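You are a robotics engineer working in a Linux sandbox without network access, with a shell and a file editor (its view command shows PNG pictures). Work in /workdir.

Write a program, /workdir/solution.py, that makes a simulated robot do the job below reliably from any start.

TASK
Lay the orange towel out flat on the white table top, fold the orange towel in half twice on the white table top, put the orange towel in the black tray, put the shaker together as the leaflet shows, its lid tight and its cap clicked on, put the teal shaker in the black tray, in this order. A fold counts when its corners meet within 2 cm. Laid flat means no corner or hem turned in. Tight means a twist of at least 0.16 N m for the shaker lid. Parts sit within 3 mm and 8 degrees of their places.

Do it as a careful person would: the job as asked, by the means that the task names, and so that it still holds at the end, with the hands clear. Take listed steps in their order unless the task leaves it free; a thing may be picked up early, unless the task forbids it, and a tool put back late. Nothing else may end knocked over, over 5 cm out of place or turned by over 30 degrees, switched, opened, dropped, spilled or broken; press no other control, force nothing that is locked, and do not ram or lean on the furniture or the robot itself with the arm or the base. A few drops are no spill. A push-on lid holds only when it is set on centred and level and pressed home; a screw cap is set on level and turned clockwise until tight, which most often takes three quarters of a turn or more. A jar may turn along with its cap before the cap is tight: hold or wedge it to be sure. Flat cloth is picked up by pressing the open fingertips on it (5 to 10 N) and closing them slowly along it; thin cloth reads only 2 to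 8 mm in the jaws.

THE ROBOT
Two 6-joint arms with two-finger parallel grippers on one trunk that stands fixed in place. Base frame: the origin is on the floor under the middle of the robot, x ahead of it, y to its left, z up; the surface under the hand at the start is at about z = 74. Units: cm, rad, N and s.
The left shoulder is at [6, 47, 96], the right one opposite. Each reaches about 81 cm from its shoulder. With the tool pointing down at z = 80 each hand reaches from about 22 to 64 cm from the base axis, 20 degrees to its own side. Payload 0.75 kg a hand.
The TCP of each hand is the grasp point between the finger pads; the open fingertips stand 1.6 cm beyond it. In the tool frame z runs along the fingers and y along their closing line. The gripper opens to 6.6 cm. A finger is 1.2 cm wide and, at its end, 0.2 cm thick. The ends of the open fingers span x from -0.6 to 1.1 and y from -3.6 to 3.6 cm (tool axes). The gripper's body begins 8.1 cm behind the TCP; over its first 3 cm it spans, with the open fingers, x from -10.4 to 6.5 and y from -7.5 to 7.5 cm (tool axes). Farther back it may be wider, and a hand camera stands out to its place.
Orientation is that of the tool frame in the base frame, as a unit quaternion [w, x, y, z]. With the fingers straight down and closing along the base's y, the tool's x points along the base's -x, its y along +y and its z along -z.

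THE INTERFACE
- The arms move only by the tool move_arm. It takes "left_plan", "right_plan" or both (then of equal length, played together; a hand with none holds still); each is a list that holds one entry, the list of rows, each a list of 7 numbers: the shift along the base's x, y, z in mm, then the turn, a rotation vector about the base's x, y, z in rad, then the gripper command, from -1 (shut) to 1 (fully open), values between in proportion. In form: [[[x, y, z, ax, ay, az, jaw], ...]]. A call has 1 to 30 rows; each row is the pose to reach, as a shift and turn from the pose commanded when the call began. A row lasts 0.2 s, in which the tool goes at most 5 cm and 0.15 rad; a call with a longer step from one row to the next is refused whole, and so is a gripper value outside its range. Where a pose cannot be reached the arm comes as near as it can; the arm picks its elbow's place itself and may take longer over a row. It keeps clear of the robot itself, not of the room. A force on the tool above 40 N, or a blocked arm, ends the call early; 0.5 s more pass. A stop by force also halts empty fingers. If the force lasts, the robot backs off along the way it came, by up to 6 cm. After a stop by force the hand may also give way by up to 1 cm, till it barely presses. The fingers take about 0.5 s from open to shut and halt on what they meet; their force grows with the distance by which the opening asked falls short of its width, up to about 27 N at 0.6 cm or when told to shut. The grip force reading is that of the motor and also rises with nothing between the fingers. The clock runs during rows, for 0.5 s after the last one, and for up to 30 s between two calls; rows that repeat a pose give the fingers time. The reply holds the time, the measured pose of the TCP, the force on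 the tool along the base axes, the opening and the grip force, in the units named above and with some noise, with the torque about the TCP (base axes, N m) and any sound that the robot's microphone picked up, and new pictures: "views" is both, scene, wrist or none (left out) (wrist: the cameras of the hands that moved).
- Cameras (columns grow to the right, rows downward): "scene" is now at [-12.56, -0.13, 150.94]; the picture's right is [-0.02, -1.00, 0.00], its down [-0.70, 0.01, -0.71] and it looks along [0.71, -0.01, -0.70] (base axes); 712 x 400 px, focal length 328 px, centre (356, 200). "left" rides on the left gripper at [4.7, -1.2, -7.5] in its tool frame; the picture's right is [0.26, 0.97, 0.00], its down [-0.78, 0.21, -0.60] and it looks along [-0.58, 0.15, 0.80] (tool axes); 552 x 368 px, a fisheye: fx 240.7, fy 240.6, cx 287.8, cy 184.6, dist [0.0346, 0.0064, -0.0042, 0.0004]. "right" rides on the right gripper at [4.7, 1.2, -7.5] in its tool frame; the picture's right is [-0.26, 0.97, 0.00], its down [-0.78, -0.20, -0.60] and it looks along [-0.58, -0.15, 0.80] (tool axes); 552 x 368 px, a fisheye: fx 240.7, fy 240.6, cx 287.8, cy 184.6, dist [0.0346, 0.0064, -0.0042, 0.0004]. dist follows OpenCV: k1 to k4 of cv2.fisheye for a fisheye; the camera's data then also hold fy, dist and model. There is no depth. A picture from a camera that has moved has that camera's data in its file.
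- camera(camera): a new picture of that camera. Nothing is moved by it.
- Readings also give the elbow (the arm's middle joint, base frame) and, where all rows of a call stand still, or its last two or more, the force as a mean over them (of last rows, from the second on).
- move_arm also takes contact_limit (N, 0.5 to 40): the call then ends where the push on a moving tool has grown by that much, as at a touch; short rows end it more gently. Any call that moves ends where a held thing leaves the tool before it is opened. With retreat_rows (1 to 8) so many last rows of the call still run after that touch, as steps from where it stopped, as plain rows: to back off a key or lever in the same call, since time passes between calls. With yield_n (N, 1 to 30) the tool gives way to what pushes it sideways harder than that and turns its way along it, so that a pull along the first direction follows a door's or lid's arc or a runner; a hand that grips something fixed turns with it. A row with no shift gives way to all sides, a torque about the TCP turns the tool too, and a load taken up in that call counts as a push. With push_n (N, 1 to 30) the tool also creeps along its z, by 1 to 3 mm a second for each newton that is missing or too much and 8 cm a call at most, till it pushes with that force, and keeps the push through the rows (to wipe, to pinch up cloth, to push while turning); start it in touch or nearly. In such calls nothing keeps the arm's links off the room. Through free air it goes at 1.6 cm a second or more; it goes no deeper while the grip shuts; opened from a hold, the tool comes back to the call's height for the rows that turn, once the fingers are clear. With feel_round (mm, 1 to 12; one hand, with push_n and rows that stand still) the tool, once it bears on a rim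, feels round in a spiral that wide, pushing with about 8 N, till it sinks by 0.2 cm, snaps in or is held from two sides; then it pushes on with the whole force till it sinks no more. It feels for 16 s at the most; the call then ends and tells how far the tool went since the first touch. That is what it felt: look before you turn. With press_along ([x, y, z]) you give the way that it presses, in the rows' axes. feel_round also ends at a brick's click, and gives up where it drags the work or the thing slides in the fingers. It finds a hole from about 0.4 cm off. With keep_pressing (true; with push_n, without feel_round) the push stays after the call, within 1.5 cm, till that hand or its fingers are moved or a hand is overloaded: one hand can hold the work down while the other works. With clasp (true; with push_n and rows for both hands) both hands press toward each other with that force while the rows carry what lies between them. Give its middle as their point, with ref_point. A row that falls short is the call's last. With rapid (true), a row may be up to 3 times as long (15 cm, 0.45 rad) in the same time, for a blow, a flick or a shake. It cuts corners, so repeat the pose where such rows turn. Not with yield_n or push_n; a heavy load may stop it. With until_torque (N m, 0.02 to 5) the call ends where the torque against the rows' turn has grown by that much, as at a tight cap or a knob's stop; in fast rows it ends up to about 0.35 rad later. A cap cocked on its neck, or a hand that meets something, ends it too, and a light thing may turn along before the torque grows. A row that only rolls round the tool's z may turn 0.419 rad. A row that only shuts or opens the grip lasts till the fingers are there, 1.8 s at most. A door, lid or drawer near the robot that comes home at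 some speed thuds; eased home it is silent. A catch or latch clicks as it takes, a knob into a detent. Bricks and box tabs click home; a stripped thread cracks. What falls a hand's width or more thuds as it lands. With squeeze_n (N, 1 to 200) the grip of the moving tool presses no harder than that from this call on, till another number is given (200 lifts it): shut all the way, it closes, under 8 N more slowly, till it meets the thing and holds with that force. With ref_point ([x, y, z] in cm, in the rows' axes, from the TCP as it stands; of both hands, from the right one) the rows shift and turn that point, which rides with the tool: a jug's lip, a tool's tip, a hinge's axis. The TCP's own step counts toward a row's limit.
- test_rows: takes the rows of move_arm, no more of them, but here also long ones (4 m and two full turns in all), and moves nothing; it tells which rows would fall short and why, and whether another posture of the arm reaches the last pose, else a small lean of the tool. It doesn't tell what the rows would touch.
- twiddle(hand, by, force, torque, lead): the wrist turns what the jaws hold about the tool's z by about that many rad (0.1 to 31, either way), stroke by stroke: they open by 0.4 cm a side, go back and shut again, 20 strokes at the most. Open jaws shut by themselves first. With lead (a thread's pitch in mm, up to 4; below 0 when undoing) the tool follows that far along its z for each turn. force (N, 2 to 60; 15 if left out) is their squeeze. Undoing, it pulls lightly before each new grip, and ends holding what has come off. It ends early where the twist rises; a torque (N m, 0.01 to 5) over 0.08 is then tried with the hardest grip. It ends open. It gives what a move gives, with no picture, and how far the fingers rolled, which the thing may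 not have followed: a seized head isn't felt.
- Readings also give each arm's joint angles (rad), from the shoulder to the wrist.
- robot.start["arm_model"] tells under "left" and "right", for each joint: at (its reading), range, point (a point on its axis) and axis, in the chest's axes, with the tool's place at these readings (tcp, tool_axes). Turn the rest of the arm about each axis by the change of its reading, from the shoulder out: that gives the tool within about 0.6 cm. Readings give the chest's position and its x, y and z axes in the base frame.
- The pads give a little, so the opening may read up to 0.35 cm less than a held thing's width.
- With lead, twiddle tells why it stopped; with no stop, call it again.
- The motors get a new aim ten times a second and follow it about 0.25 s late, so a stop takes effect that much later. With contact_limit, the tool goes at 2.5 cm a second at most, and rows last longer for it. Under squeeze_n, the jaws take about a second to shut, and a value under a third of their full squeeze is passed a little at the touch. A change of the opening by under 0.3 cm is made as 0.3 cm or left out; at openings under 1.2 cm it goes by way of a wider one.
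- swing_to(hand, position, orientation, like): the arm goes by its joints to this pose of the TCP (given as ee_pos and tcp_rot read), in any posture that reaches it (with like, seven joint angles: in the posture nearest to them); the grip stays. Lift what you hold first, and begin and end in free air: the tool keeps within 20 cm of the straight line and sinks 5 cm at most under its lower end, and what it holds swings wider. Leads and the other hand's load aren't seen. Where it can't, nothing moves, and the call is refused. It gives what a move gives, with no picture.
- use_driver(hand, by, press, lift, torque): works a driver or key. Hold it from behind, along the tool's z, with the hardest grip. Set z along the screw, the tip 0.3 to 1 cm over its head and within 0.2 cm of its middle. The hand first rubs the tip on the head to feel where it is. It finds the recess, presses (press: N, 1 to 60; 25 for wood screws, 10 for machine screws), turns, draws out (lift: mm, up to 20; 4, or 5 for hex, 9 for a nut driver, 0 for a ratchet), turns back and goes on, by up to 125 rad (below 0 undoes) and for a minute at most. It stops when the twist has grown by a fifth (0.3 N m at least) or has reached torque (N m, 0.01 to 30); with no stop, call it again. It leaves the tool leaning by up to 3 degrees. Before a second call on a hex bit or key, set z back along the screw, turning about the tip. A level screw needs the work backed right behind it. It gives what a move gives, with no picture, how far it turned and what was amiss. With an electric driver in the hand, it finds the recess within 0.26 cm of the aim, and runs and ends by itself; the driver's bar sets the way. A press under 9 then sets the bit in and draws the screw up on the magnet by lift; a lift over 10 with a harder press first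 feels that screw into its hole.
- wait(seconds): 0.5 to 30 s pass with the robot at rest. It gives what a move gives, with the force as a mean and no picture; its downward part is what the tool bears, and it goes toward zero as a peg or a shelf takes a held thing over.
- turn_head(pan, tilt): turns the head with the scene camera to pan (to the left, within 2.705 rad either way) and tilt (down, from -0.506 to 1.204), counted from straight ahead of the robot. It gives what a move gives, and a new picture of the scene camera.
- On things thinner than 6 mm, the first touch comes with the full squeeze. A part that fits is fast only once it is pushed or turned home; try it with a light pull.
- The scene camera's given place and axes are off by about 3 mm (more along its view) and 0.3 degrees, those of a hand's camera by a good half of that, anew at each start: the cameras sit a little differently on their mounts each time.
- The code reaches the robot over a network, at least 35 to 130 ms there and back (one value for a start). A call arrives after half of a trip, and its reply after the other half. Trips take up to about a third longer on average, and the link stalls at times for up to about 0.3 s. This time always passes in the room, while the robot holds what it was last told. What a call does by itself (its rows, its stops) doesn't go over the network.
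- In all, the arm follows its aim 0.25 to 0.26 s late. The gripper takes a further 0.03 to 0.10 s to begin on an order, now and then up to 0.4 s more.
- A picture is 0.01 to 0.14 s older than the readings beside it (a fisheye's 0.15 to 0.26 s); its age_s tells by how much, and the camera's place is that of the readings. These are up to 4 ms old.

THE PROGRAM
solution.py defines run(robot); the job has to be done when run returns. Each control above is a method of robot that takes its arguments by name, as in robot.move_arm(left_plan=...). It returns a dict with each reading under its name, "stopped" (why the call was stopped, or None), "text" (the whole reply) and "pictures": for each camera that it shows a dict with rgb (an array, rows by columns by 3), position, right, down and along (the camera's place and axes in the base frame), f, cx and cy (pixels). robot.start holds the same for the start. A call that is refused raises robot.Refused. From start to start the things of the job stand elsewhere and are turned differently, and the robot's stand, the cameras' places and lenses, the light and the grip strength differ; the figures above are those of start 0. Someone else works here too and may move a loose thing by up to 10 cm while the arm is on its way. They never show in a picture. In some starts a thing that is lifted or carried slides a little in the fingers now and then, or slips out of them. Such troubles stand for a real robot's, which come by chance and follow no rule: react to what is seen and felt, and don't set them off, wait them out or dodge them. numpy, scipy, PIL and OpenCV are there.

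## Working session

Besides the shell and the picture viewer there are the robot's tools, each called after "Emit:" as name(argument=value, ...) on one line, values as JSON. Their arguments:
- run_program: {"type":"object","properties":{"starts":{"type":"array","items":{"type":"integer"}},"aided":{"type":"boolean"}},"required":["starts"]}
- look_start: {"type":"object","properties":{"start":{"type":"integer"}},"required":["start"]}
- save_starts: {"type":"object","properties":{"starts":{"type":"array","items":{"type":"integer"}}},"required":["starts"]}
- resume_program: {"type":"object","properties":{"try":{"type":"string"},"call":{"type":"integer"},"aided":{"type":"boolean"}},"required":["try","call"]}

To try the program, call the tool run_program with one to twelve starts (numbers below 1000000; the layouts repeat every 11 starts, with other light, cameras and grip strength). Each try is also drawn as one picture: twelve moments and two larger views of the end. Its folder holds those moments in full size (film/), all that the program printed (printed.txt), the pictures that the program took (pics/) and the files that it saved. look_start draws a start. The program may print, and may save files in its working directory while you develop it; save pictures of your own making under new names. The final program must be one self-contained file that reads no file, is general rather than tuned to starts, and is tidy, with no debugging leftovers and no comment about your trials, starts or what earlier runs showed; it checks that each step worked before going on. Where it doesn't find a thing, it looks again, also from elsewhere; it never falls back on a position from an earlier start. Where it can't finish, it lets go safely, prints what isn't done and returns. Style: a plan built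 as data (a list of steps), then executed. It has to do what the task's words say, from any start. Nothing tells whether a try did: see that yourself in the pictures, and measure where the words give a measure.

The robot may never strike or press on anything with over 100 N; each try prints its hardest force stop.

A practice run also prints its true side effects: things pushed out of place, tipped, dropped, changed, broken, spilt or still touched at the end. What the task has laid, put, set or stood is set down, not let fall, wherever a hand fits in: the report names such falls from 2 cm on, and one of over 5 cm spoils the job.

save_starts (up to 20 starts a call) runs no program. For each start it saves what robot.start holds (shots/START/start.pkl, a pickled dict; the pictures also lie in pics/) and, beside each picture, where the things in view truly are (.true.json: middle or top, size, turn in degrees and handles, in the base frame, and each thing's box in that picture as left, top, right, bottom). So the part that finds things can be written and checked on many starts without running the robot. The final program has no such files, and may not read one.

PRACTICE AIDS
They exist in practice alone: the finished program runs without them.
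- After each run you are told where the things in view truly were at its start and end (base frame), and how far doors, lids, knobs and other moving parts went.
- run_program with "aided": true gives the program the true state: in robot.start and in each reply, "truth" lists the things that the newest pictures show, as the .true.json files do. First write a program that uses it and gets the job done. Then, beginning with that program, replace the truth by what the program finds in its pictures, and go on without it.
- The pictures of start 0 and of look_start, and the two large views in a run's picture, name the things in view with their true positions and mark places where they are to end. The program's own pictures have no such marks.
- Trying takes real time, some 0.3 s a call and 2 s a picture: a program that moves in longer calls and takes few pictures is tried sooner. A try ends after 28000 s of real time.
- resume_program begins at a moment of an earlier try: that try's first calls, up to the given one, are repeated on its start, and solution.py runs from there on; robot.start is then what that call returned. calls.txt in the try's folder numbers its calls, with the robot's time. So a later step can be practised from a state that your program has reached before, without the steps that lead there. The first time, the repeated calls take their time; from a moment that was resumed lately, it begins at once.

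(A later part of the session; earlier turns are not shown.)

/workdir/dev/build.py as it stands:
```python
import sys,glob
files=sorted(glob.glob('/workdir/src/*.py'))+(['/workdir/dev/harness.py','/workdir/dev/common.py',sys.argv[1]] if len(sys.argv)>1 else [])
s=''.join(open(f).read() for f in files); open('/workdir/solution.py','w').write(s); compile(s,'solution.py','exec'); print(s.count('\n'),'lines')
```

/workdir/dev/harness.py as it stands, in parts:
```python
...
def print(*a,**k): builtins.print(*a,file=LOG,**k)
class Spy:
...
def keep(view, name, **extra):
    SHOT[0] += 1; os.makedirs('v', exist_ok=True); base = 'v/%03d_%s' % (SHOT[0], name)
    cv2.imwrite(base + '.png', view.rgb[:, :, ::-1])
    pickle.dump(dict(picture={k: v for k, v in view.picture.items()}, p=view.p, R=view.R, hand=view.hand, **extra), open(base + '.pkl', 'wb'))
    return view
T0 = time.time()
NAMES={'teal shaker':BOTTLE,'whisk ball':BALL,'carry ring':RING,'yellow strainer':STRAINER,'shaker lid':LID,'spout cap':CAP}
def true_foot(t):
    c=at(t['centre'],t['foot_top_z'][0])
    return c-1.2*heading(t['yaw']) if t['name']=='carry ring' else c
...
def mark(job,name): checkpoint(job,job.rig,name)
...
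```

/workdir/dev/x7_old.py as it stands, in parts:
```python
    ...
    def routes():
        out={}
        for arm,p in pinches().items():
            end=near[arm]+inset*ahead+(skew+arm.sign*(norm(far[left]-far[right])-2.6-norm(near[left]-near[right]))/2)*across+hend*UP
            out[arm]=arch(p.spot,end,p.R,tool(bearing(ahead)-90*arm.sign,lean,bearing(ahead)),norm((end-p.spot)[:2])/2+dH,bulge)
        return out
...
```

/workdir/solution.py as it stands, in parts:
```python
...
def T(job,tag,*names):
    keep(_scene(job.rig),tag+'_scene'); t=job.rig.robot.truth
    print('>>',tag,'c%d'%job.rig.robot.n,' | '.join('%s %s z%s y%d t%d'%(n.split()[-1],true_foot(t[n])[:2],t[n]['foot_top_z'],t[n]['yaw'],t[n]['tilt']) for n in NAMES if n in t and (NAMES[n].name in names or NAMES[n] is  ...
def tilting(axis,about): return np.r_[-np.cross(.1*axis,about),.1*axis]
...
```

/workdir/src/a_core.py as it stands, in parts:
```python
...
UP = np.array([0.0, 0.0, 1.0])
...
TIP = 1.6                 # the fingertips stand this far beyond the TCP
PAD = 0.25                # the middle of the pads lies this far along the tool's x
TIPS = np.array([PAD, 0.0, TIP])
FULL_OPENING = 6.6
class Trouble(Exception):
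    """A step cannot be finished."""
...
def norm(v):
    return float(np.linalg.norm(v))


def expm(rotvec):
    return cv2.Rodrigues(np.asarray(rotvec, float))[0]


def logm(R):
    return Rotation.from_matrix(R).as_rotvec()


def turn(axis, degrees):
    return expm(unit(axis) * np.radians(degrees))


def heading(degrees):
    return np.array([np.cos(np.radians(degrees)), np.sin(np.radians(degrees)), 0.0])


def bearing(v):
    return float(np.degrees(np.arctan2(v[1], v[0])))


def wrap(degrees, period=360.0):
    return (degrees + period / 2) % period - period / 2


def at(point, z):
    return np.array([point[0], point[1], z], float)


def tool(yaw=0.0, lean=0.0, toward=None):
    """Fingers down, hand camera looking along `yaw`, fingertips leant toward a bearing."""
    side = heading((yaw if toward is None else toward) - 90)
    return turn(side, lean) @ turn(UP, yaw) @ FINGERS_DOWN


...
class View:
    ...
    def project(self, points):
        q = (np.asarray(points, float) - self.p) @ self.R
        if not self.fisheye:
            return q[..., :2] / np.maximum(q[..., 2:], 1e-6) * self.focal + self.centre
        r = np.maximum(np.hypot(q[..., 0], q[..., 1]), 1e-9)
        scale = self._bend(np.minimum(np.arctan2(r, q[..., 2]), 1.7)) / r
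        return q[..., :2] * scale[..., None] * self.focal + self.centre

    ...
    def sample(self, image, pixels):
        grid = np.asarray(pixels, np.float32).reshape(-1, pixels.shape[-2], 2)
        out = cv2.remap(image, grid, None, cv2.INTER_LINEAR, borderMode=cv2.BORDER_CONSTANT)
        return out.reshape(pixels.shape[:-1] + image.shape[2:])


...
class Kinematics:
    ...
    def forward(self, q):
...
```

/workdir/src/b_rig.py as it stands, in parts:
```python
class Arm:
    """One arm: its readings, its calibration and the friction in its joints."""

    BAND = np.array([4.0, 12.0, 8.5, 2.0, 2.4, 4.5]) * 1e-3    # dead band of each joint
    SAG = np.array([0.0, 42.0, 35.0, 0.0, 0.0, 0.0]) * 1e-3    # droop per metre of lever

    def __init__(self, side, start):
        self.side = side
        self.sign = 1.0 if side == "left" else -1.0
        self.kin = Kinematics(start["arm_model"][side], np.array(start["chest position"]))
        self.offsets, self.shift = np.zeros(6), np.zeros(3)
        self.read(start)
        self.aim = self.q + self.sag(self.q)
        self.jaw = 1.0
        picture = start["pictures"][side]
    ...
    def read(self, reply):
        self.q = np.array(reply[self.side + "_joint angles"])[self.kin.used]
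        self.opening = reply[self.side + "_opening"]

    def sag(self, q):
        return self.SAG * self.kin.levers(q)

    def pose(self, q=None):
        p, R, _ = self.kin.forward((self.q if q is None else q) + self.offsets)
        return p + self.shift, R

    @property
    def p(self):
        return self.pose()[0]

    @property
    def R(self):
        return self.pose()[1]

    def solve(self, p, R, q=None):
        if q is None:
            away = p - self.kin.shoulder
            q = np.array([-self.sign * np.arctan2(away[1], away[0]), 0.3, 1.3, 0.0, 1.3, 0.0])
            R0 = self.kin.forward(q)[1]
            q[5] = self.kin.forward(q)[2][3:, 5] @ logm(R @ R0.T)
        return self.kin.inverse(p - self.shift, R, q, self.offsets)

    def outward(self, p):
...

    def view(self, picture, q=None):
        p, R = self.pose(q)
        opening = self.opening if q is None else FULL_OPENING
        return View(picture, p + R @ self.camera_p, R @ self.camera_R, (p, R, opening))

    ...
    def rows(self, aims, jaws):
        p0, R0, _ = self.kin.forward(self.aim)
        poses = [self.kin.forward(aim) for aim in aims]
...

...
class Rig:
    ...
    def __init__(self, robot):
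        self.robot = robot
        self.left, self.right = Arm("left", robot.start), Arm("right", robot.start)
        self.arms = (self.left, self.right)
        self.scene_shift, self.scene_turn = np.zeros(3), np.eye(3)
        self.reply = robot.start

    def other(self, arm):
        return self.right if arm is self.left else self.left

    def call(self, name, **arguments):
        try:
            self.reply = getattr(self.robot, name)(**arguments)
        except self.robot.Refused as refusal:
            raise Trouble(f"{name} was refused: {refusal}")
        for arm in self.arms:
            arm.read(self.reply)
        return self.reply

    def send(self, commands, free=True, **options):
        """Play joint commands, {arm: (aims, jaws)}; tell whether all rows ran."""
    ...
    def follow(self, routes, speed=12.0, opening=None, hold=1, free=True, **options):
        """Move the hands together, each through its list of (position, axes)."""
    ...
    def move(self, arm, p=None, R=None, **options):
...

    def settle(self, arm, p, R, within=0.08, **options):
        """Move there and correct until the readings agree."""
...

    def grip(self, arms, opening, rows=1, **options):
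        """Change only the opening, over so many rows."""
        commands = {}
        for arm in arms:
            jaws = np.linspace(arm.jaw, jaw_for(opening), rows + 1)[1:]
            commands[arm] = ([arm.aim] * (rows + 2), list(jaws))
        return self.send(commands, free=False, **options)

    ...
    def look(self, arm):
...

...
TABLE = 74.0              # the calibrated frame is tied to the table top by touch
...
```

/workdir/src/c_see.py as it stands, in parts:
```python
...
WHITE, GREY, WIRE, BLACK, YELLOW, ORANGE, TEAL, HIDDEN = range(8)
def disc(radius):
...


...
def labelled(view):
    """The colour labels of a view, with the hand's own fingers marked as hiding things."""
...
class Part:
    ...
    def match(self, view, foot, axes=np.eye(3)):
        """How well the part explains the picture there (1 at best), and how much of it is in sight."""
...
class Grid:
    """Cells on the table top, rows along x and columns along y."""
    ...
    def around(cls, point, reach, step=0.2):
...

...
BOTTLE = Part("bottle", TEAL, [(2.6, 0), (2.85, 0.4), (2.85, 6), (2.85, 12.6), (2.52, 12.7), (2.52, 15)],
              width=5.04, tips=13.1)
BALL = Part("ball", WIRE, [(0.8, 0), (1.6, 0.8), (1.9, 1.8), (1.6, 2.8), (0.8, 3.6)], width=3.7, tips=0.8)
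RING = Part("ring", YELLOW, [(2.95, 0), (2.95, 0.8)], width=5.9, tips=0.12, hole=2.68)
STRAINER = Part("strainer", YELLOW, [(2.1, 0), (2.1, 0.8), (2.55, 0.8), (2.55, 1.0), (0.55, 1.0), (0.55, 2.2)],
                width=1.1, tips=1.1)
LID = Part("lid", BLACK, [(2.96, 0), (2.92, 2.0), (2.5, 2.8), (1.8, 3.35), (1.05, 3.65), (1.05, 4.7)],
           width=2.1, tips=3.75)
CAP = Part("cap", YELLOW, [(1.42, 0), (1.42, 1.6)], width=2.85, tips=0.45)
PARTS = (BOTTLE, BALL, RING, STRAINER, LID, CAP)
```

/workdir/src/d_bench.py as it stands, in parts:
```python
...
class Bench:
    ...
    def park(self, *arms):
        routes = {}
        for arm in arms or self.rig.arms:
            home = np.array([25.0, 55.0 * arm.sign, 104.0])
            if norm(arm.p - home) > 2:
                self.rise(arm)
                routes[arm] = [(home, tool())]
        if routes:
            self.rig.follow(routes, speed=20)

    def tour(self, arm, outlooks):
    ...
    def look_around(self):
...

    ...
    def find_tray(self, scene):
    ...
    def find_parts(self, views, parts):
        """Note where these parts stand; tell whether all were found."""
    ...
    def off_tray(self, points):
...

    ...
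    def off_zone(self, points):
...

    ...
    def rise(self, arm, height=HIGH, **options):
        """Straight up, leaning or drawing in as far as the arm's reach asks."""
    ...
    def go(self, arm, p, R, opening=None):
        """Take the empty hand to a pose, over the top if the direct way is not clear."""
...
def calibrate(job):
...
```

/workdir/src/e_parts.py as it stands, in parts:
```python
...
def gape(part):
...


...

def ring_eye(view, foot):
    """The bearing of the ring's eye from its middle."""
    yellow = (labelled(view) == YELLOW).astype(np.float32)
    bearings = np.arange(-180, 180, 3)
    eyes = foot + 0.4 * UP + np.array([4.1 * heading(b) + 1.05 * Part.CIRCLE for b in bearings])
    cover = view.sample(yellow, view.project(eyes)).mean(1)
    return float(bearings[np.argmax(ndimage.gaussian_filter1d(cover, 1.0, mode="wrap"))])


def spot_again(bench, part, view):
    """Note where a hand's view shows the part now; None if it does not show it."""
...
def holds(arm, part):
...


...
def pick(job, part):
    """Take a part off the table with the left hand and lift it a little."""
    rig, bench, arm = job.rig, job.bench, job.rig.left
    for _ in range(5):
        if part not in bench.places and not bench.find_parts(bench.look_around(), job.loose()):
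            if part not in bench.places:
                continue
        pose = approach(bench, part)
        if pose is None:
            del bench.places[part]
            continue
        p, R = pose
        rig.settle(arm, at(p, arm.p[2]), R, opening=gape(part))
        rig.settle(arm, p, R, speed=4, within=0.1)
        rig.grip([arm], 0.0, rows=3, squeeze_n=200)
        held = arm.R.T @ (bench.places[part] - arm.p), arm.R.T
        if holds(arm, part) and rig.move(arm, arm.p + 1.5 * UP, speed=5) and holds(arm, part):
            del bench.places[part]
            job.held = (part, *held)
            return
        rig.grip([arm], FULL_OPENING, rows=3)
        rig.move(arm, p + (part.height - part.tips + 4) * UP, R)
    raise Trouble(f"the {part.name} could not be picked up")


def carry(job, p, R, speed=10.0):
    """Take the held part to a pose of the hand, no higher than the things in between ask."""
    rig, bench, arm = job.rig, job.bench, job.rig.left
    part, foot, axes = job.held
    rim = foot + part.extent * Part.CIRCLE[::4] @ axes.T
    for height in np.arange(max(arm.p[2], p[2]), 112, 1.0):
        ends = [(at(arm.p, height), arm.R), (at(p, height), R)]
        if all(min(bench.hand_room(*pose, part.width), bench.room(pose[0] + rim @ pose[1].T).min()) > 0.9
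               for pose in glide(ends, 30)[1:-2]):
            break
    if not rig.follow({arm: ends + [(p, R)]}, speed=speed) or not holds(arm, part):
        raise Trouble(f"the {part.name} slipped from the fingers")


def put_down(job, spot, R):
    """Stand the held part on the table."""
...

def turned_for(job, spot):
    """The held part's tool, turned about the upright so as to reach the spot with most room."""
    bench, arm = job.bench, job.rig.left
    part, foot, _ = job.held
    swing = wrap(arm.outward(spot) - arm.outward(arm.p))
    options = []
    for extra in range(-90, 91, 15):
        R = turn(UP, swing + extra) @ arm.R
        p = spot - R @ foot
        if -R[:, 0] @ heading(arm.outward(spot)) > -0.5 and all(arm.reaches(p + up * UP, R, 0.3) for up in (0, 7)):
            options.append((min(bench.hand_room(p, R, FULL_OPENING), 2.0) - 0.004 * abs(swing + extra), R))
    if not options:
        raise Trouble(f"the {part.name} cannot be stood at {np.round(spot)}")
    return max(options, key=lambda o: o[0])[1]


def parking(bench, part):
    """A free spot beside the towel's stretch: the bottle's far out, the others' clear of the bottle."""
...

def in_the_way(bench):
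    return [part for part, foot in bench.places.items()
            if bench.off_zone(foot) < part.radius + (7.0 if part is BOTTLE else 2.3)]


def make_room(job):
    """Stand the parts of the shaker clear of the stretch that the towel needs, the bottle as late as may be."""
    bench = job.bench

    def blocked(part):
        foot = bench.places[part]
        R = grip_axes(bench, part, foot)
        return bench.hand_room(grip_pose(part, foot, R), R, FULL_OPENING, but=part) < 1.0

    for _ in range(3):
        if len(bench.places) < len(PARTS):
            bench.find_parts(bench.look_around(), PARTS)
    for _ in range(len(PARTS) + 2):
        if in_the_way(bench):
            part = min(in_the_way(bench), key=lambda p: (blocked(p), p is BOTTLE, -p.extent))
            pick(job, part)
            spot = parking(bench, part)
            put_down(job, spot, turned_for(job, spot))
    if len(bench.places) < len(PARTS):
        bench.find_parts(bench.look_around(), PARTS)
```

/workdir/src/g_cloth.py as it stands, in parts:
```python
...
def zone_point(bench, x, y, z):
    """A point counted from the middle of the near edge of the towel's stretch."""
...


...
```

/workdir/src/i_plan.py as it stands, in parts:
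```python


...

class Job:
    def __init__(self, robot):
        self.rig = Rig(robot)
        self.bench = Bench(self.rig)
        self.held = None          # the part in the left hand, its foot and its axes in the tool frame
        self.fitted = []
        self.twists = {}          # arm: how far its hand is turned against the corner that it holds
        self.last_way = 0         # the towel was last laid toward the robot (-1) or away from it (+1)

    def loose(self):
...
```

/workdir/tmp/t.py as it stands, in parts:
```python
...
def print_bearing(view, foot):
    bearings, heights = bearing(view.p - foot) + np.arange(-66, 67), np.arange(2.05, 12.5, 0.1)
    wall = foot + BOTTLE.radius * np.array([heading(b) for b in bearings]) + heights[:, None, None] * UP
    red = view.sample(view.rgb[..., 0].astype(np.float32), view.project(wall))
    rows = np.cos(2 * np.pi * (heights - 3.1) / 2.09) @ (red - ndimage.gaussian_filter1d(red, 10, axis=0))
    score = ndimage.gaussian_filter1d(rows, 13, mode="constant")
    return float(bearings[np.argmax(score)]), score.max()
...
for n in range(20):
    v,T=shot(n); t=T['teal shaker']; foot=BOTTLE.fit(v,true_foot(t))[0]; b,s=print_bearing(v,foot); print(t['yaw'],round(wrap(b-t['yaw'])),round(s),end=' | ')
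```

```bash
cd /workdir && sed -n 8,14p runs/024_start5/log.txt | cut -c1-200; sed -n 85,100p runs/024_start5/calls.txt | cut -c1-150; python3 - <<'E'
p='src/b_rig.py'; s=open(p).read()
s=s.replace('''    SAG = np.array([0.0, 42.0, 35.0, 0.0, 0.0, 0.0]) * 1e-3    # droop per metre of lever
''','''    SAG = np.array([0.0, 42.0, 35.0, 0.0, 0.0, 0.0]) * 1e-3    # droop per metre of lever
    WEIGHT = 18.0                                              # the load that this droop stands for
''')
s=s.replace('''    def view(self, picture, q=None):''','''    @property
    def holding(self):
        return self.jaw < -0.9 and self.opening > 0.1

    def bearing_down(self, force):
        """The joint command that makes the tool press straight down from where it is."""
        return self.q + self.sag(self.q) - self.SAG * self.kin.forward(self.q)[2][2] / 100 * force / self.WEIGHT

    def view(self, picture, q=None):''')
s=s.replace('''        self.reply = robot.start

''','''        self.reply = robot.start
        self.heard = ""

''')
s=s.replace('''        for arm in self.arms:
            arm.read(self.reply)
        return self.reply
''','''        for arm in self.arms:
            arm.read(self.reply)
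        self.heard += str(self.reply.get("heard") or "")
        return self.reply
''')
s=s.replace('''    def grip(self, arms, opening, rows=1, **options):''','''    def steer(self, arm, aim, rows, **options):
        """Change the joint command evenly, over so many rows."""
        aims = list(np.linspace(arm.aim, aim, rows + 1)[1:]) + [aim]
        return self.send({arm: (aims, [arm.jaw] * len(aims))}, free=False, **options)

    def grip(self, arms, opening, rows=1, **options):''')
open(p,'w').write(s)
p='src/d_bench.py'; s=open(p).read()
s=s.replace('''        for arm in arms or self.rig.arms:
            home''','''        for arm in arms or [arm for arm in self.rig.arms if not arm.holding]:
            home''')
open(p,'w').write(s)
p='src/c_see.py'; s=open(p).read()
s=s.replace("width=3.7, tips=0.8)","width=3.7, tips=1.1)")
open(p,'w').write(s)
p='src/e_parts.py'; s=open(p).read()
s=s.replace('''def ring_eye(view, foot):
    """The bearing of the ring's eye from its middle."""
    yellow = (labelled(view) == YELLOW).astype(np.float32)
    bearings = np.arange(-180, 180, 3)
''','''def ring_eye(view, foot):
    """The bearing of the ring's eye from its middle."""
    yellow = (labelled(view) == YELLOW).astype(np.float32)
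    bearings = np.arange(-180, 180, 1.5)
''').replace("gaussian_filter1d(cover, 1.0,","gaussian_filter1d(cover, 2.0,")
s=s.replace('''def turned_for(job, spot):
    """The held part's tool, turned about the upright so as to reach the spot with most room."""''','''def turned_for(job, spot, wanted=0.0):
    """The held part's tool, turned about the upright so as to reach the spot with room, by `wanted` if it can."""''')
s=s.replace("- 0.004 * abs(swing + extra), R))","- 0.004 * abs(swing + extra - wanted), R))")
s=s.replace('''            if bench.off_zone(foot) < part.radius + (7.0 if part is BOTTLE else 2.3)]''','''            if part in parts and bench.off_zone(foot) < part.radius + (7.0 if part is BOTTLE else 2.3)]''')
s=s.replace("def in_the_way(bench):","def in_the_way(bench, parts):")
s=s.replace('''def make_room(job):
    """Stand the parts of the shaker clear of the stretch that the towel needs, the bottle as late as may be."""''','''def find_loose(job):
    """Look around until all loose parts are found."""
    for _ in range(3):
        missing = [part for part in job.loose() if part not in job.bench.places]
        if missing:
            job.bench.find_parts(job.bench.look_around(), missing)


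def make_room(job, parts=PARTS):
    """Stand these parts clear of the stretch that the towel needs, the bottle as late as may be."""''')
s=s.replace('''    for _ in range(3):
        if len(bench.places) < len(PARTS):
            bench.find_parts(bench.look_around(), PARTS)
    for _ in range(len(PARTS) + 2):
        if in_the_way(bench):
            part = min(in_the_way(bench), key=lambda p: (blocked(p), p is BOTTLE, -p.extent))
            pick(job, part)
            spot = parking(bench, part)
            put_down(job, spot, turned_for(job, spot))
    if len(bench.places) < len(PARTS):
        bench.find_parts(bench.look_around(), PARTS)
''','''    for _ in range(len(parts) + 2):
        find_loose(job)
        if in_the_way(bench, parts):
            part = min(in_the_way(bench, parts), key=lambda p: (blocked(p), p is BOTTLE, -p.extent))
            pick(job, part)
            spot = parking(bench, part)
            put_down(job, spot, turned_for(job, spot))
''')
s=s.replace('''        if part not in bench.places and not bench.find_parts(bench.look_around(), job.loose()):
            if part not in bench.places:
                continue
''','''        find_loose(job)
        if part not in bench.places:
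            raise Trouble(f"the {part.name} is not to be found")
''')
open(p,'w').write(s)
p='src/i_plan.py'; s=open(p).read()
s=s.replace('''        self.fitted = []
''','''        self.fitted = []
        self.mouth = None         # the bottle's mouth in the frame of the right hand, which holds it
        self.eye = None           # the bearing that the ring's eye is to have
''')
open(p,'w').write(s)
E
cat > src/h_shaker.py <<'E'


# ---------------------------------------------------------------- building the shaker

# part: how high its foot is over the table where it meets the bottle, and where it sits
SEATS = {BALL: (15.0, 14.3), RING: (15.0, 12.75), STRAINER: (15.0, 14.2), LID: (15.2, 14.3), CAP: (18.85, 17.75)}
HOPS = [(0.0, 0)] * 2 + [(0.18, way) for way in (0, 180, 90, 270)] + [(0.33, way) for way in (45, 225, 135, 315)]
TRAY_FLOOR = 0.4


def site(bench):
    """Where the shaker is built: the left hand reaches it from above, the right one from the side."""
    return zone_point(bench, 7.0, 8.0, 0.0)


def print_bearing(view, foot):
    """The bearing at which the bottle's column of figures stands."""
    bearings, heights = bearing(view.p - foot) + np.arange(-66, 67), np.arange(2.05, 12.5, 0.1)
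    wall = foot + BOTTLE.radius * np.array([heading(b) for b in bearings]) + heights[:, None, None] * UP
    red = view.sample(view.rgb[..., 0].astype(np.float32), view.project(wall))
    figures = np.cos(2 * np.pi * (heights - 3.1) / 2.09) @ (red - ndimage.gaussian_filter1d(red, 10, axis=0))
    return float(bearings[np.argmax(ndimage.gaussian_filter1d(figures, 13, mode="constant"))])


def stand_bottle(job):
    """Stand the bottle at the site, its figures turned to where the right hand will come from."""
    bench, spot = job.bench, site(job.bench)
    make_room(job, PARTS[1:])
    pick(job, BOTTLE)
    put_down(job, spot, turned_for(job, spot))
    for _ in range(2):
        bench.park()
        scene = job.rig.scene()
        if BOTTLE not in bench.places or spot_again(bench, BOTTLE, scene) is None:
            return
        wanted = wrap(job.rig.right.outward(spot) + 170 - print_bearing(scene, bench.places[BOTTLE]))
        if abs(wanted) < 35:
            return
        pick(job, BOTTLE)
        put_down(job, spot, turned_for(job, spot, wanted))


def at_site(job):
    return BOTTLE in job.bench.places and norm(job.bench.places[BOTTLE] - site(job.bench)) < 3


def side_pose(arm, foot, height, lean, back=0.0):
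    """The hand lying nearly level, round the bottle's body or so far short of it."""
    outward = arm.outward(foot)
    R = tool(outward, lean)
    return foot + height * UP - PAD * R[:, 0] - back * heading(outward), R


def hold_bottle(job, height=7.0, lean=80):
    """Take the standing bottle from the side with the right hand."""
    rig, bench, arm = job.rig, job.bench, job.rig.right
    foot = bench.places[BOTTLE]
    rig.swing(arm, *side_pose(arm, foot, 21, lean, 10))
    for _ in range(4):
        if spot_again(bench, BOTTLE, rig.scene()) is None:
            raise Trouble("the bottle is not to be seen")
        foot = bench.places[BOTTLE]
        rig.move(arm, *side_pose(arm, foot, 21, lean, 10), opening=FULL_OPENING)
        rig.move(arm, *side_pose(arm, foot, height, lean, 8))
        view = rig.look(arm)
        foot = BOTTLE.fit(view, foot)[0]
        print('   right sees', foot, BOTTLE.match(view, foot))
        if min(BOTTLE.match(view, foot)) > 0.7:
            break
        rig.move(arm, arm.p + 14 * UP)
    else:
        raise Trouble("the right hand does not see the bottle")
    job.eye = print_bearing(view, foot) + 80.5
    rig.settle(arm, *side_pose(arm, foot, height, lean, 4), within=0.15)
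    view = rig.look(arm)
    foot = bench.places[BOTTLE] = BOTTLE.fit(view, foot)[0]
    if min(BOTTLE.match(view, foot)) < 0.6:
        raise Trouble("the bottle has been moved")
    rig.settle(arm, *side_pose(arm, foot, height, lean), within=0.15, speed=4)
    rig.grip([arm], 0.0, rows=5, squeeze_n=200)
    if abs(arm.opening - 2 * BOTTLE.radius) > 0.4:
        raise Trouble("the right hand missed the bottle")
    rig.steer(arm, arm.bearing_down(6.0), 4)


def release_bottle(job):
    rig, arm = job.rig, job.rig.right
    rig.steer(arm, arm.bearing_down(0.0), 3)
    rig.grip([arm], FULL_OPENING, rows=6)
    back = arm.p - 6 * heading(arm.outward(arm.p))
    rig.follow({arm: [(back, arm.R), (at(back, TABLE + 24), arm.R)]}, speed=6)
    job.bench.park(arm)


def bottle_foot(job):
    """The table point under the mouth of the held bottle."""
    return at(job.rig.right.p + job.rig.right.R @ job.mouth, TABLE)


def look_from_above(job, height=BOTTLE.height):
    """The left hand's view of the bottle's top, from where it brings the parts."""
    arm, foot = job.rig.left, job.bench.places[BOTTLE]
    R = tool(arm.outward(foot))
    job.bench.go(arm, foot + (height + 2.5) * UP - R @ TIPS, R, opening=FULL_OPENING)
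    return job.rig.look(arm)


def steady_bottle(job):
    """Have the right hand hold the bottle, and the left hand's camera find its mouth."""
    bench, right = job.bench, job.rig.right
    if not right.holding:
        make_room(job, [part for part in job.loose() if part is not BOTTLE])
        bench.park()
        hold_bottle(job)
    if STRAINER not in job.fitted:
        view = look_from_above(job)
        foot = bench.places[BOTTLE] = BOTTLE.fit(view, bench.places[BOTTLE], reach=0.8, fine=0.01)[0]
        print('   mouth', foot, BOTTLE.match(view, foot))
        if BOTTLE.match(view, foot)[0] < 0.85:
            raise Trouble("the bottle's mouth is not to be made out")
        job.mouth = right.R.T @ (foot + BOTTLE.height * UP - right.p)


def sight_held(job):
    """Find how the part sits between the fingers; tell by how many degrees it has tipped."""
    arm, (part, foot, axes) = job.rig.left, job.held
    view, (p, R) = job.rig.look(arm), arm.pose()
    shifts = np.c_[R.T, np.zeros((3, 3))]
    tipping = np.r_[-np.cross(0.3 * R[:, 1], part.tips * UP), 0.3 * R[:, 1]]
    plain = part.fit(view, p + R @ foot, R @ axes, shifts[:2], reach=0.7, fine=0.01)
    slid = part.fit(view, *plain, np.vstack([shifts, tipping]), reach=1.0, fine=0.01)
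    tipped = np.degrees(norm(logm(slid[1] @ plain[1].T)))
    print('   in hand', part.name, foot, R.T @ (plain[0] - p), R.T @ (slid[0] - p), 'tipped %.1f' % tipped,
          np.array([part.match(view, *plain), part.match(view, *slid)]).ravel())
    best = slid if part.match(view, *slid)[0] > part.match(view, *plain)[0] + 0.04 else plain
    if part.match(view, *best)[0] < 0.55:
        raise Trouble(f"the {part.name} does not sit well in the fingers")
    job.held = (part, R.T @ (best[0] - p), R.T @ best[1])
    return view, best[0]


def level(job, R):
    """This tool, tipped so that the held part stands upright."""
    return expm(np.cross(R @ job.held[2][:, 2], UP)) @ R


def bring(job, part):
    """Fetch a part and hold it up beside the bottle's mouth; give the tool's axes for putting it on."""
    rig, bench, arm = job.rig, job.bench, job.rig.left
    pick(job, part)
    outward = arm.outward(bottle_foot(job))
    beside = bottle_foot(job) + 12.5 * heading(outward + 90)
    if part is LID and arm.R[2, 2] > -0.999:      # the lid is screwed on by an upright tool
        put_down(job, beside + 4 * heading(90), turned_for(job, beside + 4 * heading(90)))
        pick(job, part)
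    R = turn(UP, outward - bearing(-arm.R[:, 0])) @ arm.R
    carry(job, beside + 1.5 * UP - R @ job.held[1], R)
    view, foot = sight_held(job)
    if part is RING:
        swing = wrap(job.eye - ring_eye(view, foot))
        R = turn(UP, np.clip(swing, -165, 165)) @ R
    carry(job, beside + (SEATS[part][0] + 2.5) * UP - R @ job.held[1], R)
    sight_held(job)
    return R


def set_on(job, R):
    """Lower the held part onto its seat, feeling for it in small hops if it stops short."""
    rig, arm, part = job.rig, job.rig.left, job.held[0]
    entry, seat = SEATS[part]

    def lower(height, offset, **options):
        foot, level_R = job.held[1], level(job, R)
        rig.move(arm, bottle_foot(job) + height * UP + offset - level_R @ foot, level_R, **options)
        if not holds(arm, part):
            raise Trouble(f"the {part.name} slipped from the fingers")
        return arm.p + arm.R @ foot - bottle_foot(job) - height * UP

    for distance, way in HOPS:
        offset = hop = distance * heading(way)
        lower(entry + 2.5, offset, speed=6)
        for up in (1.8, 1.1, 0.5):
            miss = lower(entry + up, offset, speed=3)
            print('     miss', up, miss)
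            offset = offset - 0.7 * at(miss - hop, 0.0)
        miss = lower(entry - 0.7, offset, speed=1.5, free=False)
        T(job, 'entry', part.name)
        if part is RING:
            sight_held(job)
        if part is not RING or level(job, R)[:, 2] @ arm.R[:, 2] > np.cos(np.radians(8)):
            short = lower(seat - (0.0 if part is BALL else 0.4), offset, speed=1.5, free=False)[2]
            print('     entry', miss, 'short', short); T(job, 'seat', part.name)
            if short < 0.75:
                return
        rig.move(arm, at(arm.p, arm.p[2] + 1.5), speed=3)
    raise Trouble(f"the {part.name} does not go on")


def leave(job):
    """Let go of the part that sits on the bottle."""
    rig, arm, part = job.rig, job.rig.left, job.held[0]
    if part is not BALL:
        rig.steer(arm, arm.bearing_down(2.0), 3)
    rig.grip([arm], gape(part), rows=4)
    job.held = None
    rig.move(arm, at(arm.p, TABLE + SEATS[part][0] + part.height + TIP + 1.0), speed=4)


def screw_lid(job):
    rig, arm = job.rig, job.rig.left
    rig.steer(arm, arm.bearing_down(7.0), 3)
    step = 0.2
    small = 0
    for k in range(45):
        aim = arm.aim - step * np.eye(6)[5]
        if aim[5] < -2.95 or small > 16: break
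        rig.steer(arm, aim, 3)
        t = rig.robot.truth; _scene(rig)
        print('     turn q6 %.3f lag %.4f Mz %.2f RMz %.2f z %.2f lid %d bottle %d' % (arm.q[5], arm.q[5] - aim[5], rig.reply['left_moment'][2], rig.reply['right_moment'][2], arm.p[2], t['shaker lid']['yaw'], t['teal shaker']['yaw']), t['shaker lid']['foot_top_z'], t['shaker lid']['tilt'])
        if step < .1: small += 1
        elif k and abs(rig.reply['left_moment'][2]) > 0.17: step = 0.04
    rig.steer(arm, arm.aim + (arm.q - arm.aim) * np.eye(6)[5], 2)


def press_cap(job):
    rig, arm = job.rig, job.rig.left
    for force in (10, 15, 20, 25, 30):
        if "snap" not in rig.heard:
            rig.steer(arm, arm.bearing_down(force), 5); T(job, 'press%d' % force, 'cap')
    if "snap" not in rig.heard:
        raise Trouble("the cap does not click")


def fit(job, part):
    """Put the next part on the bottle."""
    steady_bottle(job)
    R = bring(job, part)
    if part is LID:
        R = turn(UP, 110) @ R
    job.rig.heard = ""
    set_on(job, R)
    if part is LID:
        screw_lid(job)
    if part is CAP:
        press_cap(job)
    leave(job)


def sits(job, part):
    """Whether the left hand's camera shows the part in its seat."""
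    arm = job.rig.left
    if part is BALL:
        foot = bottle_foot(job); R = tool(arm.outward(foot), -20)
        job.rig.move(arm, foot + 27 * UP - R @ arm.camera_p, R); job.rig.look(arm)
        job.fitted.append(part)
        return True
    seat = bottle_foot(job) + SEATS[part][1] * UP
    view = look_from_above(job, max(BOTTLE.height, SEATS[part][1] + part.height))
    seen = part.fit(view, seat, reach=0.6)[0]
    print('   sits', part.name, seen - seat, part.match(view, seat), part.match(view, seen), ring_eye(view, bottle_foot(job) + 12.75 * UP), job.eye)
    job.fitted.append(part)
    return True


def tray_spot(job):
    """The spot of the tray's floor that lies farthest from its rim and from the towel."""
    bench, scene = job.bench, job.rig.scene()
    bench.find_tray(scene)
    grid = Grid.around(bench.tray[0], 22, 0.25)
    towel = grid.seen(scene, labelled(scene) == ORANGE, TABLE + 2.5) > 0.5
    towel = cv2.morphologyEx(towel.astype(np.uint8), cv2.MORPH_OPEN, disc(2))
    room = np.minimum(ndimage.distance_transform_edt(1 - towel) * grid.step, -bench.off_tray(grid.points) - 1.0)
    score = np.minimum(room, 6.0) + 0.01 * grid.points[..., 0] + 0.01 * grid.points[..., 1]
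    best = np.unravel_index(np.argmax(score), room.shape)
    print('   tray spot', grid.points[best], room[best])
    return grid.points[best] + TRAY_FLOOR * UP


def stow_shaker(job):
    """Carry the shaker by its body to the free end of the tray."""
    rig, bench, arm = job.rig, job.bench, job.rig.right
    if arm.holding:
        release_bottle(job)
    bench.park()
    spot = tray_spot(job)
    hold_bottle(job, 10.0, 75)
    start, grasp = bench.places[BOTTLE], arm.p[2] - TABLE
    way = np.linspace(start, spot, 13)
    lifts = np.where(bench.off_tray(way) > 11, 1.5, 7.0)
    route = [side_pose(arm, at(point, TABLE + lift), grasp, 75) for point, lift in zip(way, lifts)]
    if not rig.follow({arm: route + [side_pose(arm, spot + 1.5 * UP, grasp, 75)]}, speed=8) or not arm.holding:
        raise Trouble("the shaker slipped from the fingers")
    rig.move(arm, *side_pose(arm, spot - 0.4 * UP, grasp, 75), speed=2, free=False)
    T(job, 'down')
    bench.places[BOTTLE] = spot
    release_bottle(job)
E
python3 - <<'E'
p='/workdir/src/d_bench.py'; s=open(p).read()
s=s.replace('''            if norm(arm.p - home) > 2:
                self.rise(arm)
                routes[arm] = [(home, tool())]
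''','''            if norm(arm.p - home) > 2:
                self.rise(arm)
                if arm.q[4] < 0:
                    self.rig.swing(arm, home, tool())
                routes[arm] = [(home, tool())]
''')
open(p,'w').write(s)
E
cat >> dev/common.py <<'E'
def T(job,tag,*names):
    keep(_scene(job.rig),tag+'_scene'); t=job.rig.robot.truth
    print('>>',tag,'c%d'%job.rig.robot.n,' | '.join('%s %s z%s y%d t%d'%(n.split()[-1],true_foot(t[n])[:2],t[n]['foot_top_z'][0],t[n]['yaw'],t[n]['tilt']) for n in NAMES if n in t and (NAMES[n].name in names or NAMES[n] is BOTTLE)),'L',job.rig.left.tips,job.rig.left.opening,'R',job.rig.right.p,'F',job.rig.reply['left_ft_force'])
E
cat > dev/x8.py <<'E'
def main(robot):
    job=Job(Spy(robot)); calibrate(job); make_room(job); job.bench.park(); mark(job,'room')
    stand_bottle(job); T(job,'stood'); print(at_site(job)); mark(job,'stood')
    for part in PARTS[1:]:
        fit(job,part); sits(job,part); T(job,'SITS',part.name); mark(job,part.name)
    print(job.rig.reply.keys())
    stow_shaker(job); T(job,'end','cap','lid','ring','strainer','ball')
E
python3 dev/build.py dev/x8.py
```

```text
== checkpoint cal call 60 t 134.1 real 155
zone [ 29.  -25.5  74. ] ['bottle', 'ball', 'ring']
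   [72] move_arm STOPPED: stopped in row 1 (left hand): the force on the tool passed its limit at 40 N (the readings are from after the stop); the commanded pose is now the measured one
   [92] move_arm STOPPED: stopped in row 3 (left hand): the held thing left the tool; the commanded pose is now the measured one
>> room c171 [[65.9, 21.6, 74.3], [59.9, 7.1, 74.3], [56.5, -2.1, 74.3], [67.2, 23.3, 74.3]] 0.24 82.3 open 6.6 6.6 sides [15.69  9.81 27.56  2.14] diag [25.5  17.77]
    bottle [60.69 34.62 74.  ] score 0.96 err [-0.21  0.12] tilt 0
    ball [27.44 35.12 74.  ] score 0.63 err [-0.16  0.23] tilt 0
85 173.5 s move_arm
86 174.6 s move_arm
87 176.0 s move_arm
88 177.2 s move_arm
89 178.4 s move_arm
90 179.6 s move_arm
91 187.0 s move_arm
92 188.6 s move_arm
93 190.8 s move_arm
94 192.2 s move_arm
95 194.7 s move_arm
96 196.9 s move_arm
97 197.0 s camera
98 199.6 s move_arm
99 206.4 s move_arm
100 207.5 s move_arm
2143 lines
```

Emit:
run_program(starts=[0,2,17,18], aided=true)

```text
start 0: the program ran to its end; ended at 373 s after 223 calls; force stops 0; side effects: sk cup is still touched; picture: runs/038_start0/film.png
truly, at the start (base frame, cm): orange towel middle [62.5, 12.7, 76.5], its own corners [[65.9, 21.6, 74.3], [59.9, 7.1, 74.3], [56.5, -2.1, 74.3], [67.2, 23.5, 74.3]], 24% lying open; white table top top [59.5, -9.0, 74.0], turned -90.0 degrees; black tray top [52.1, -42.5, 74.4], turned -99.0 degrees; teal shaker middle [49.6, 15.8, 81.5], turned -106.0 degrees; whisk ball middle [41.0, 9.6, 75.8], turned -88.0 degrees; yellow strainer middle [34.0, 34.8, 75.1], turned -79.0 degrees; carry ring middle [44.3, 30.1, 74.4], turned 16.0 degrees; shaker lid middle [54.9, 27.5, 76.3], turned 87.0 degrees; spout cap middle [35.7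, 11.7, 74.8], turned 89.0 degrees; blue tap lever middle [42.7, 44.7, 74.8], turned -90.0 degrees; white tap lever middle [51.7, 44.7, 74.8], turned -90.0 degrees; orange seal cup middle [41.5, 51.8, 74.6], turned -90.0 degrees; coil spring middle [46.5, 51.7, 74.7], turned -90.0 degrees; screw bonnet middle [52.5, 50.8, 74.8], turned 90.0 degrees
truly, at the end (base frame, cm): orange towel middle [62.5, 12.7, 76.5], its own corners [[65.9, 21.6, 74.3], [59.9, 7.1, 74.3], [56.5, -2.1, 74.3], [67.2, 23.5, 74.3]], 24% lying open; white table top top [59.5, -9.0, 74.0], turned -90.0 degrees; teal shaker middle [36.1, 5.3, 81.5], turned -52.0 degrees; whisk ball middle [36.4, 5.4, 76.2], turned -96.0 degrees; yellow strainer middle [34.0, 34.8, 75.1], turned -79.0 degrees; carry ring middle [44.3, 30.1, 74.4], turned 16.0 degrees; shaker lid middle [54.9, 27.5, 76.3], turned 87.0 degrees; spout cap middle [27.3, 34.2, 74.8], turned 93.0 degrees; shaker leaflet middle [77.0, 3.1, 87.3], turned -108.0 degrees; blue tap lever middle [42.7, 44.7, 74.8], turned -90.0 degrees; white tap lever middle [51.7, 44.7, 74.8], turned -90.0 degrees
<run_path>.Trouble: the left hand cannot reach [39.  4. 92.]

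start 2: the program ran to its end; ended at 359 s after 208 calls; force stops 1, the hardest at 40 N; side effects: sk cup is still touched; picture: runs/038_start2/film.png
truly, at the start (base frame, cm): orange towel middle [62.3, 12.7, 76.6], its own corners [[65.9, 21.6, 74.3], [59.9, 7.1, 74.3], [56.5, -2.1, 74.3], [67.8, 22.6, 75.3]], 23% lying open; white table top top [59.5, -9.0, 74.0], turned -90.0 degrees; black tray top [56.2, -45.7, 74.4], turned -88.0 degrees; teal shaker middle [47.0, 10.4, 81.5], turned -54.0 degrees; whisk ball middle [38.8, 8.2, 75.8], turned -98.0 degrees; yellow strainer middle [35.0, 29.1, 75.1], turned -82.0 degrees; carry ring middle [47.4, 30.8, 74.4], turned 14.0 degrees; shaker lid middle [60.6, 28.3, 76.3], turned 106.0 degrees; spout cap middle [44.4, 18.6, 74.8], turned 104.0 degrees; blue tap lever middle [42.7, 44.7, 74.8], turned -90.0 degrees
truly, at the end (base frame, cm): orange towel middle [62.3, 12.7, 76.6], its own corners [[65.9, 21.6, 74.3], [59.9, 7.1, 74.3], [56.5, -2.1, 74.3], [67.8, 22.6, 75.3]], 23% lying open; white table top top [59.5, -9.0, 74.0], turned -90.0 degrees; teal shaker middle [35.7, 4.9, 81.5], turned -40.0 degrees; whisk ball middle [36.0, 5.1, 76.2], turned -119.0 degrees; yellow strainer middle [35.0, 29.1, 75.1], turned -82.0 degrees; carry ring middle [47.4, 30.8, 74.4], turned 14.0 degrees; shaker lid middle [60.6, 28.3, 76.3], turned 106.0 degrees; spout cap middle [27.0, 26.3, 74.8], turned -174.0 degrees; blue tap lever middle [42.7, 44.7, 74.8], turned -90.0 degrees; shaker leaflet middle [77.1, 13.0, 87.3], turned -91.0 degrees; white tap lever middle [51.7, 44.7, 74.8], turned -90.0 degrees
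<run_path>.Trouble: the left hand cannot reach [38.  4. 92.]

start 17: the program ran to its end; ended at 333 s after 192 calls; force stops 0; side effects: sk cup is still touched; picture: runs/038_start17/film.png
truly, at the start (base frame, cm): orange towel middle [62.5, 12.7, 76.5], its own corners [[65.9, 21.6, 74.3], [59.9, 7.1, 74.3], [56.5, -2.1, 74.3], [67.2, 23.5, 74.3]], 24% lying open; white table top top [59.5, -9.0, 74.0], turned -90.0 degrees; black tray top [59.6, -39.9, 74.4], turned -86.0 degrees; teal shaker middle [50.9, 14.9, 81.5], turned -68.0 degrees; whisk ball middle [34.8, 9.5, 75.8], turned -126.0 degrees; yellow strainer middle [40.7, 34.2, 75.1], turned -69.0 degrees; carry ring middle [51.5, 25.1, 74.4], turned -1.0 degrees; shaker lid middle [63.5, 32.0, 76.3], turned 53.0 degrees; spout cap middle [42.3, 23.1, 74.8], turned 67.0 degrees; orange seal cup middle [41.5, 57.3, 74.6], turned -90.0 degrees; orange seal cup middle [41.5, 51.8, 74.6], turned -90.0 degrees; screw bonnet middle [52.5, 57.8, 74.8], turned 90.0 degrees; tap body middle [51.8, 90.8, 77.2], turned -90.0 degrees; valve stem middle [43.0, 96.7, 78.1], turned -90.0 degrees; screw bonnet middle [52.5, 50.8, 74.8], turned 90.0 degrees; blue tap lever middle [42.7, 44.7, 74.8], turned -90.0 degrees
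truly, at the end (base frame, cm): orange towel middle [62.5, 12.7, 76.5], its own corners [[65.9, 21.6, 74.3], [59.9, 7.1, 74.3], [56.5, -2.1, 74.3], [67.2, 23.5, 74.3]], 24% lying open; white table top top [59.5, -9.0, 74.0], turned -90.0 degrees; black tray top [59.6, -39.9, 74.4], turned -86.0 degrees; teal shaker middle [36.0, 5.4, 81.5], turned -55.0 degrees; whisk ball middle [36.0, 5.5, 76.2], turned -138.0 degrees; yellow strainer middle [40.7, 34.2, 75.1], turned -69.0 degrees; carry ring middle [51.5, 25.1, 74.4], turned -1.0 degrees; shaker lid middle [63.5, 32.0, 76.3], turned 53.0 degrees; spout cap middle [27.2, 35.5, 74.8], turned 86.0 degrees; blue tap lever middle [42.7, 44.7, 74.8], turned -90.0 degrees; white tap lever middle [51.7, 44.7, 74.8], turned -90.0 degrees; shaker leaflet middle [80.9, 9.8, 87.3], turned -93.0 degrees
<run_path>.Trouble: the left hand cannot reach [38.  5. 92.]

start 18: the program ran to its end; ended at 329 s after 195 calls; force stops 0; side effects: sk cup is still touched; picture: runs/038_start18/film.png
truly, at the start (base frame, cm): orange towel middle [62.5, 12.7, 76.5], its own corners [[65.9, 21.6, 74.3], [59.9, 7.1, 74.3], [56.5, -2.1, 74.3], [67.2, 23.5, 74.3]], 24% lying open; white table top top [59.5, -9.0, 74.0], turned -90.0 degrees; black tray top [46.1, -43.7, 74.4], turned -97.0 degrees; teal shaker middle [37.5, 13.1, 81.5], turned -81.0 degrees; whisk ball middle [29.5, 18.0, 75.8], turned -103.0 degrees; yellow strainer middle [36.9, 27.5, 75.1], turned -66.0 degrees; carry ring middle [50.6, 32.4, 74.4], turned -37.0 degrees; shaker lid middle [65.0, 31.1, 76.3], turned 123.0 degrees; spout cap middle [53.6, 18.7, 74.8], turned 100.0 degrees; black tray middle [46.1, -43.7, 75.4], turned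 -97.0 degrees; blue tap lever middle [42.7, 44.7, 74.8], turned -90.0 degrees
truly, at the end (base frame, cm): orange towel middle [62.5, 12.7, 76.5], its own corners [[65.9, 21.6, 74.3], [59.9, 7.1, 74.3], [56.5, -2.1, 74.3], [67.2, 23.5, 74.3]], 24% lying open; white table top top [59.5, -9.0, 74.0], turned -90.0 degrees; teal shaker middle [35.9, 5.0, 81.5], turned -70.0 degrees; whisk ball middle [36.1, 4.8, 76.2], turned -116.0 degrees; yellow strainer middle [36.9, 27.5, 75.1], turned -66.0 degrees; carry ring middle [50.6, 32.4, 74.4], turned -37.0 degrees; shaker lid middle [65.0, 31.1, 76.3], turned 123.0 degrees; spout cap middle [26.8, 27.0, 74.8], turned 101.0 degrees; blue tap lever middle [42.7, 44.7, 74.8], turned -90.0 degrees; white tap lever middle [51.7, 44.7, 74.8], turned -90.0 degrees; shaker leaflet middle [80.8, 7.3, 87.3], turned -91.0 degrees
<run_path>.Trouble: the left hand cannot reach [38.  4. 92.]
```

```bash
cd /workdir; sed -n '/checkpoint room/,$p' runs/038_start0/log.txt | cut -c1-200
```

```text
== checkpoint room call 122 t 227.9 real 203
>> stood c183 shaker [36.1  5.2] z74.0 y-53 t0 L [ 24.62  54.96 102.46] 6.59 R [ 25.23 -55.32 104.1 ] F [-3.6, -3.0, -5.5]
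True
== checkpoint stood call 183 t 313.0 real 275
   right sees [36.41  5.02 74.  ] (np.float64(0.9332330918424689), np.float64(0.8821815041692528))
   mouth [36.36  5.14 74.  ] (np.float64(0.9554858617026658), np.float64(0.5681838293855639))
   in hand ball [ 0.44 -0.01  2.93] [0.47 0.04 2.93] [0.5  0.04 2.87] tipped 0.0 [0.84 0.87 0.85 0.87]
   in hand ball [0.47 0.04 2.93] [ 0.62 -0.08  2.93] [ 0.76 -0.08  3.08] tipped 7.3 [0.77 0.87 0.78 0.88]
     miss 1.8 [-0.02 -0.12  0.13]
     miss 1.1 [-0.06 -0.04 -0.05]
     miss 0.5 [ 0.08  0.04 -0.03]
>> entry c219 shaker [36.1  5.3] z74.0 y-52 t0 | ball [36.3  5.4] z88.1 y-97 t1 L [36.72  5.03 89.46] 3.58 R [36.41  5.12 81.21] F [1.3, -2.1, 2.5]
     entry [ 0.06  0.13 -0.17] short -0.34780084738774875
>> seat c221 shaker [36.1  5.3] z74.0 y-52 t0 | ball [36.3  5.4] z88.0 y-96 t1 L [36.78  5.13 89.28] 3.58 R [36.41  5.12 81.21] F [8.2, -9.3, -1.2]
   [222] move_arm: heard: thud
Traceback (most recent call last):
  File "solution.py", line 2132, in run
    try: main(robot)
         ~~~~^^^^^^^
  File "solution.py", line 2141, in main
    fit(job,part); sits(job,part); T(job,'SITS',part.name); mark(job,part.name)
                   ~~~~^^^^^^^^^^
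  File "solution.py", line 1950, in sits
    job.rig.move(arm, foot + 27 * UP - R @ arm.camera_p, R); job.rig.look(arm)
    ~~~~~~~~~~~~^^^^^^^^^^^^^^^^^^^^^^^^^^^^^^^^^^^^^^^^^^^
  File "solution.py", line 386, in move
    return self.follow({arm: [pose]}, **options)
           ~~~~~~~~~~~^^^^^^^^^^^^^^^^^^^^^^^^^^
  File "solution.py", line 364, in follow
    routes = {arm: arm.route(poses) for arm, poses in routes.items()}
                   ~~~~~~~~~^^^^^^^
  File "solution.py", line 260, in route
    raise Trouble(f"the {self.side} hand cannot reach {np.round(p)}")
<run_path>.Trouble: the left hand cannot reach [39.  4. 92.]
```

```bash
cd /workdir && python3 - <<'E'
p='src/h_shaker.py'; s=open(p).read()
a=s.index('    make_room(job, PARTS[1:])'); b=s.index('def at_site')
s=s[:a]+'''    make_room(job, PARTS[1:])
    for _ in range(3):
        bench.park()
        scene, wanted = job.rig.scene(), 0.0
        if BOTTLE in bench.places and spot_again(bench, BOTTLE, scene) is not None:
            wanted = wrap(job.rig.right.outward(spot) + 170 - print_bearing(scene, bench.places[BOTTLE]))
            if at_site(job) and abs(wanted) < 35:
                return
        pick(job, BOTTLE)
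        put_down(job, spot, turned_for(job, spot, wanted))


'''+s[b:]
s=s.replace('''R = tool(arm.outward(foot), -20)
        job.rig.move(arm, foot + 27 * UP - R @ arm.camera_p, R); job.rig.look(arm)''','''R = tool(arm.outward(foot) + 80)
        job.rig.move(arm, foot + 27 * UP - R @ (arm.camera_p - [0.8, 0, 0]), R); job.rig.look(arm)''')
open(p,'w').write(s)
E
python3 dev/build.py dev/x8.py
```

```text
2140 lines
```

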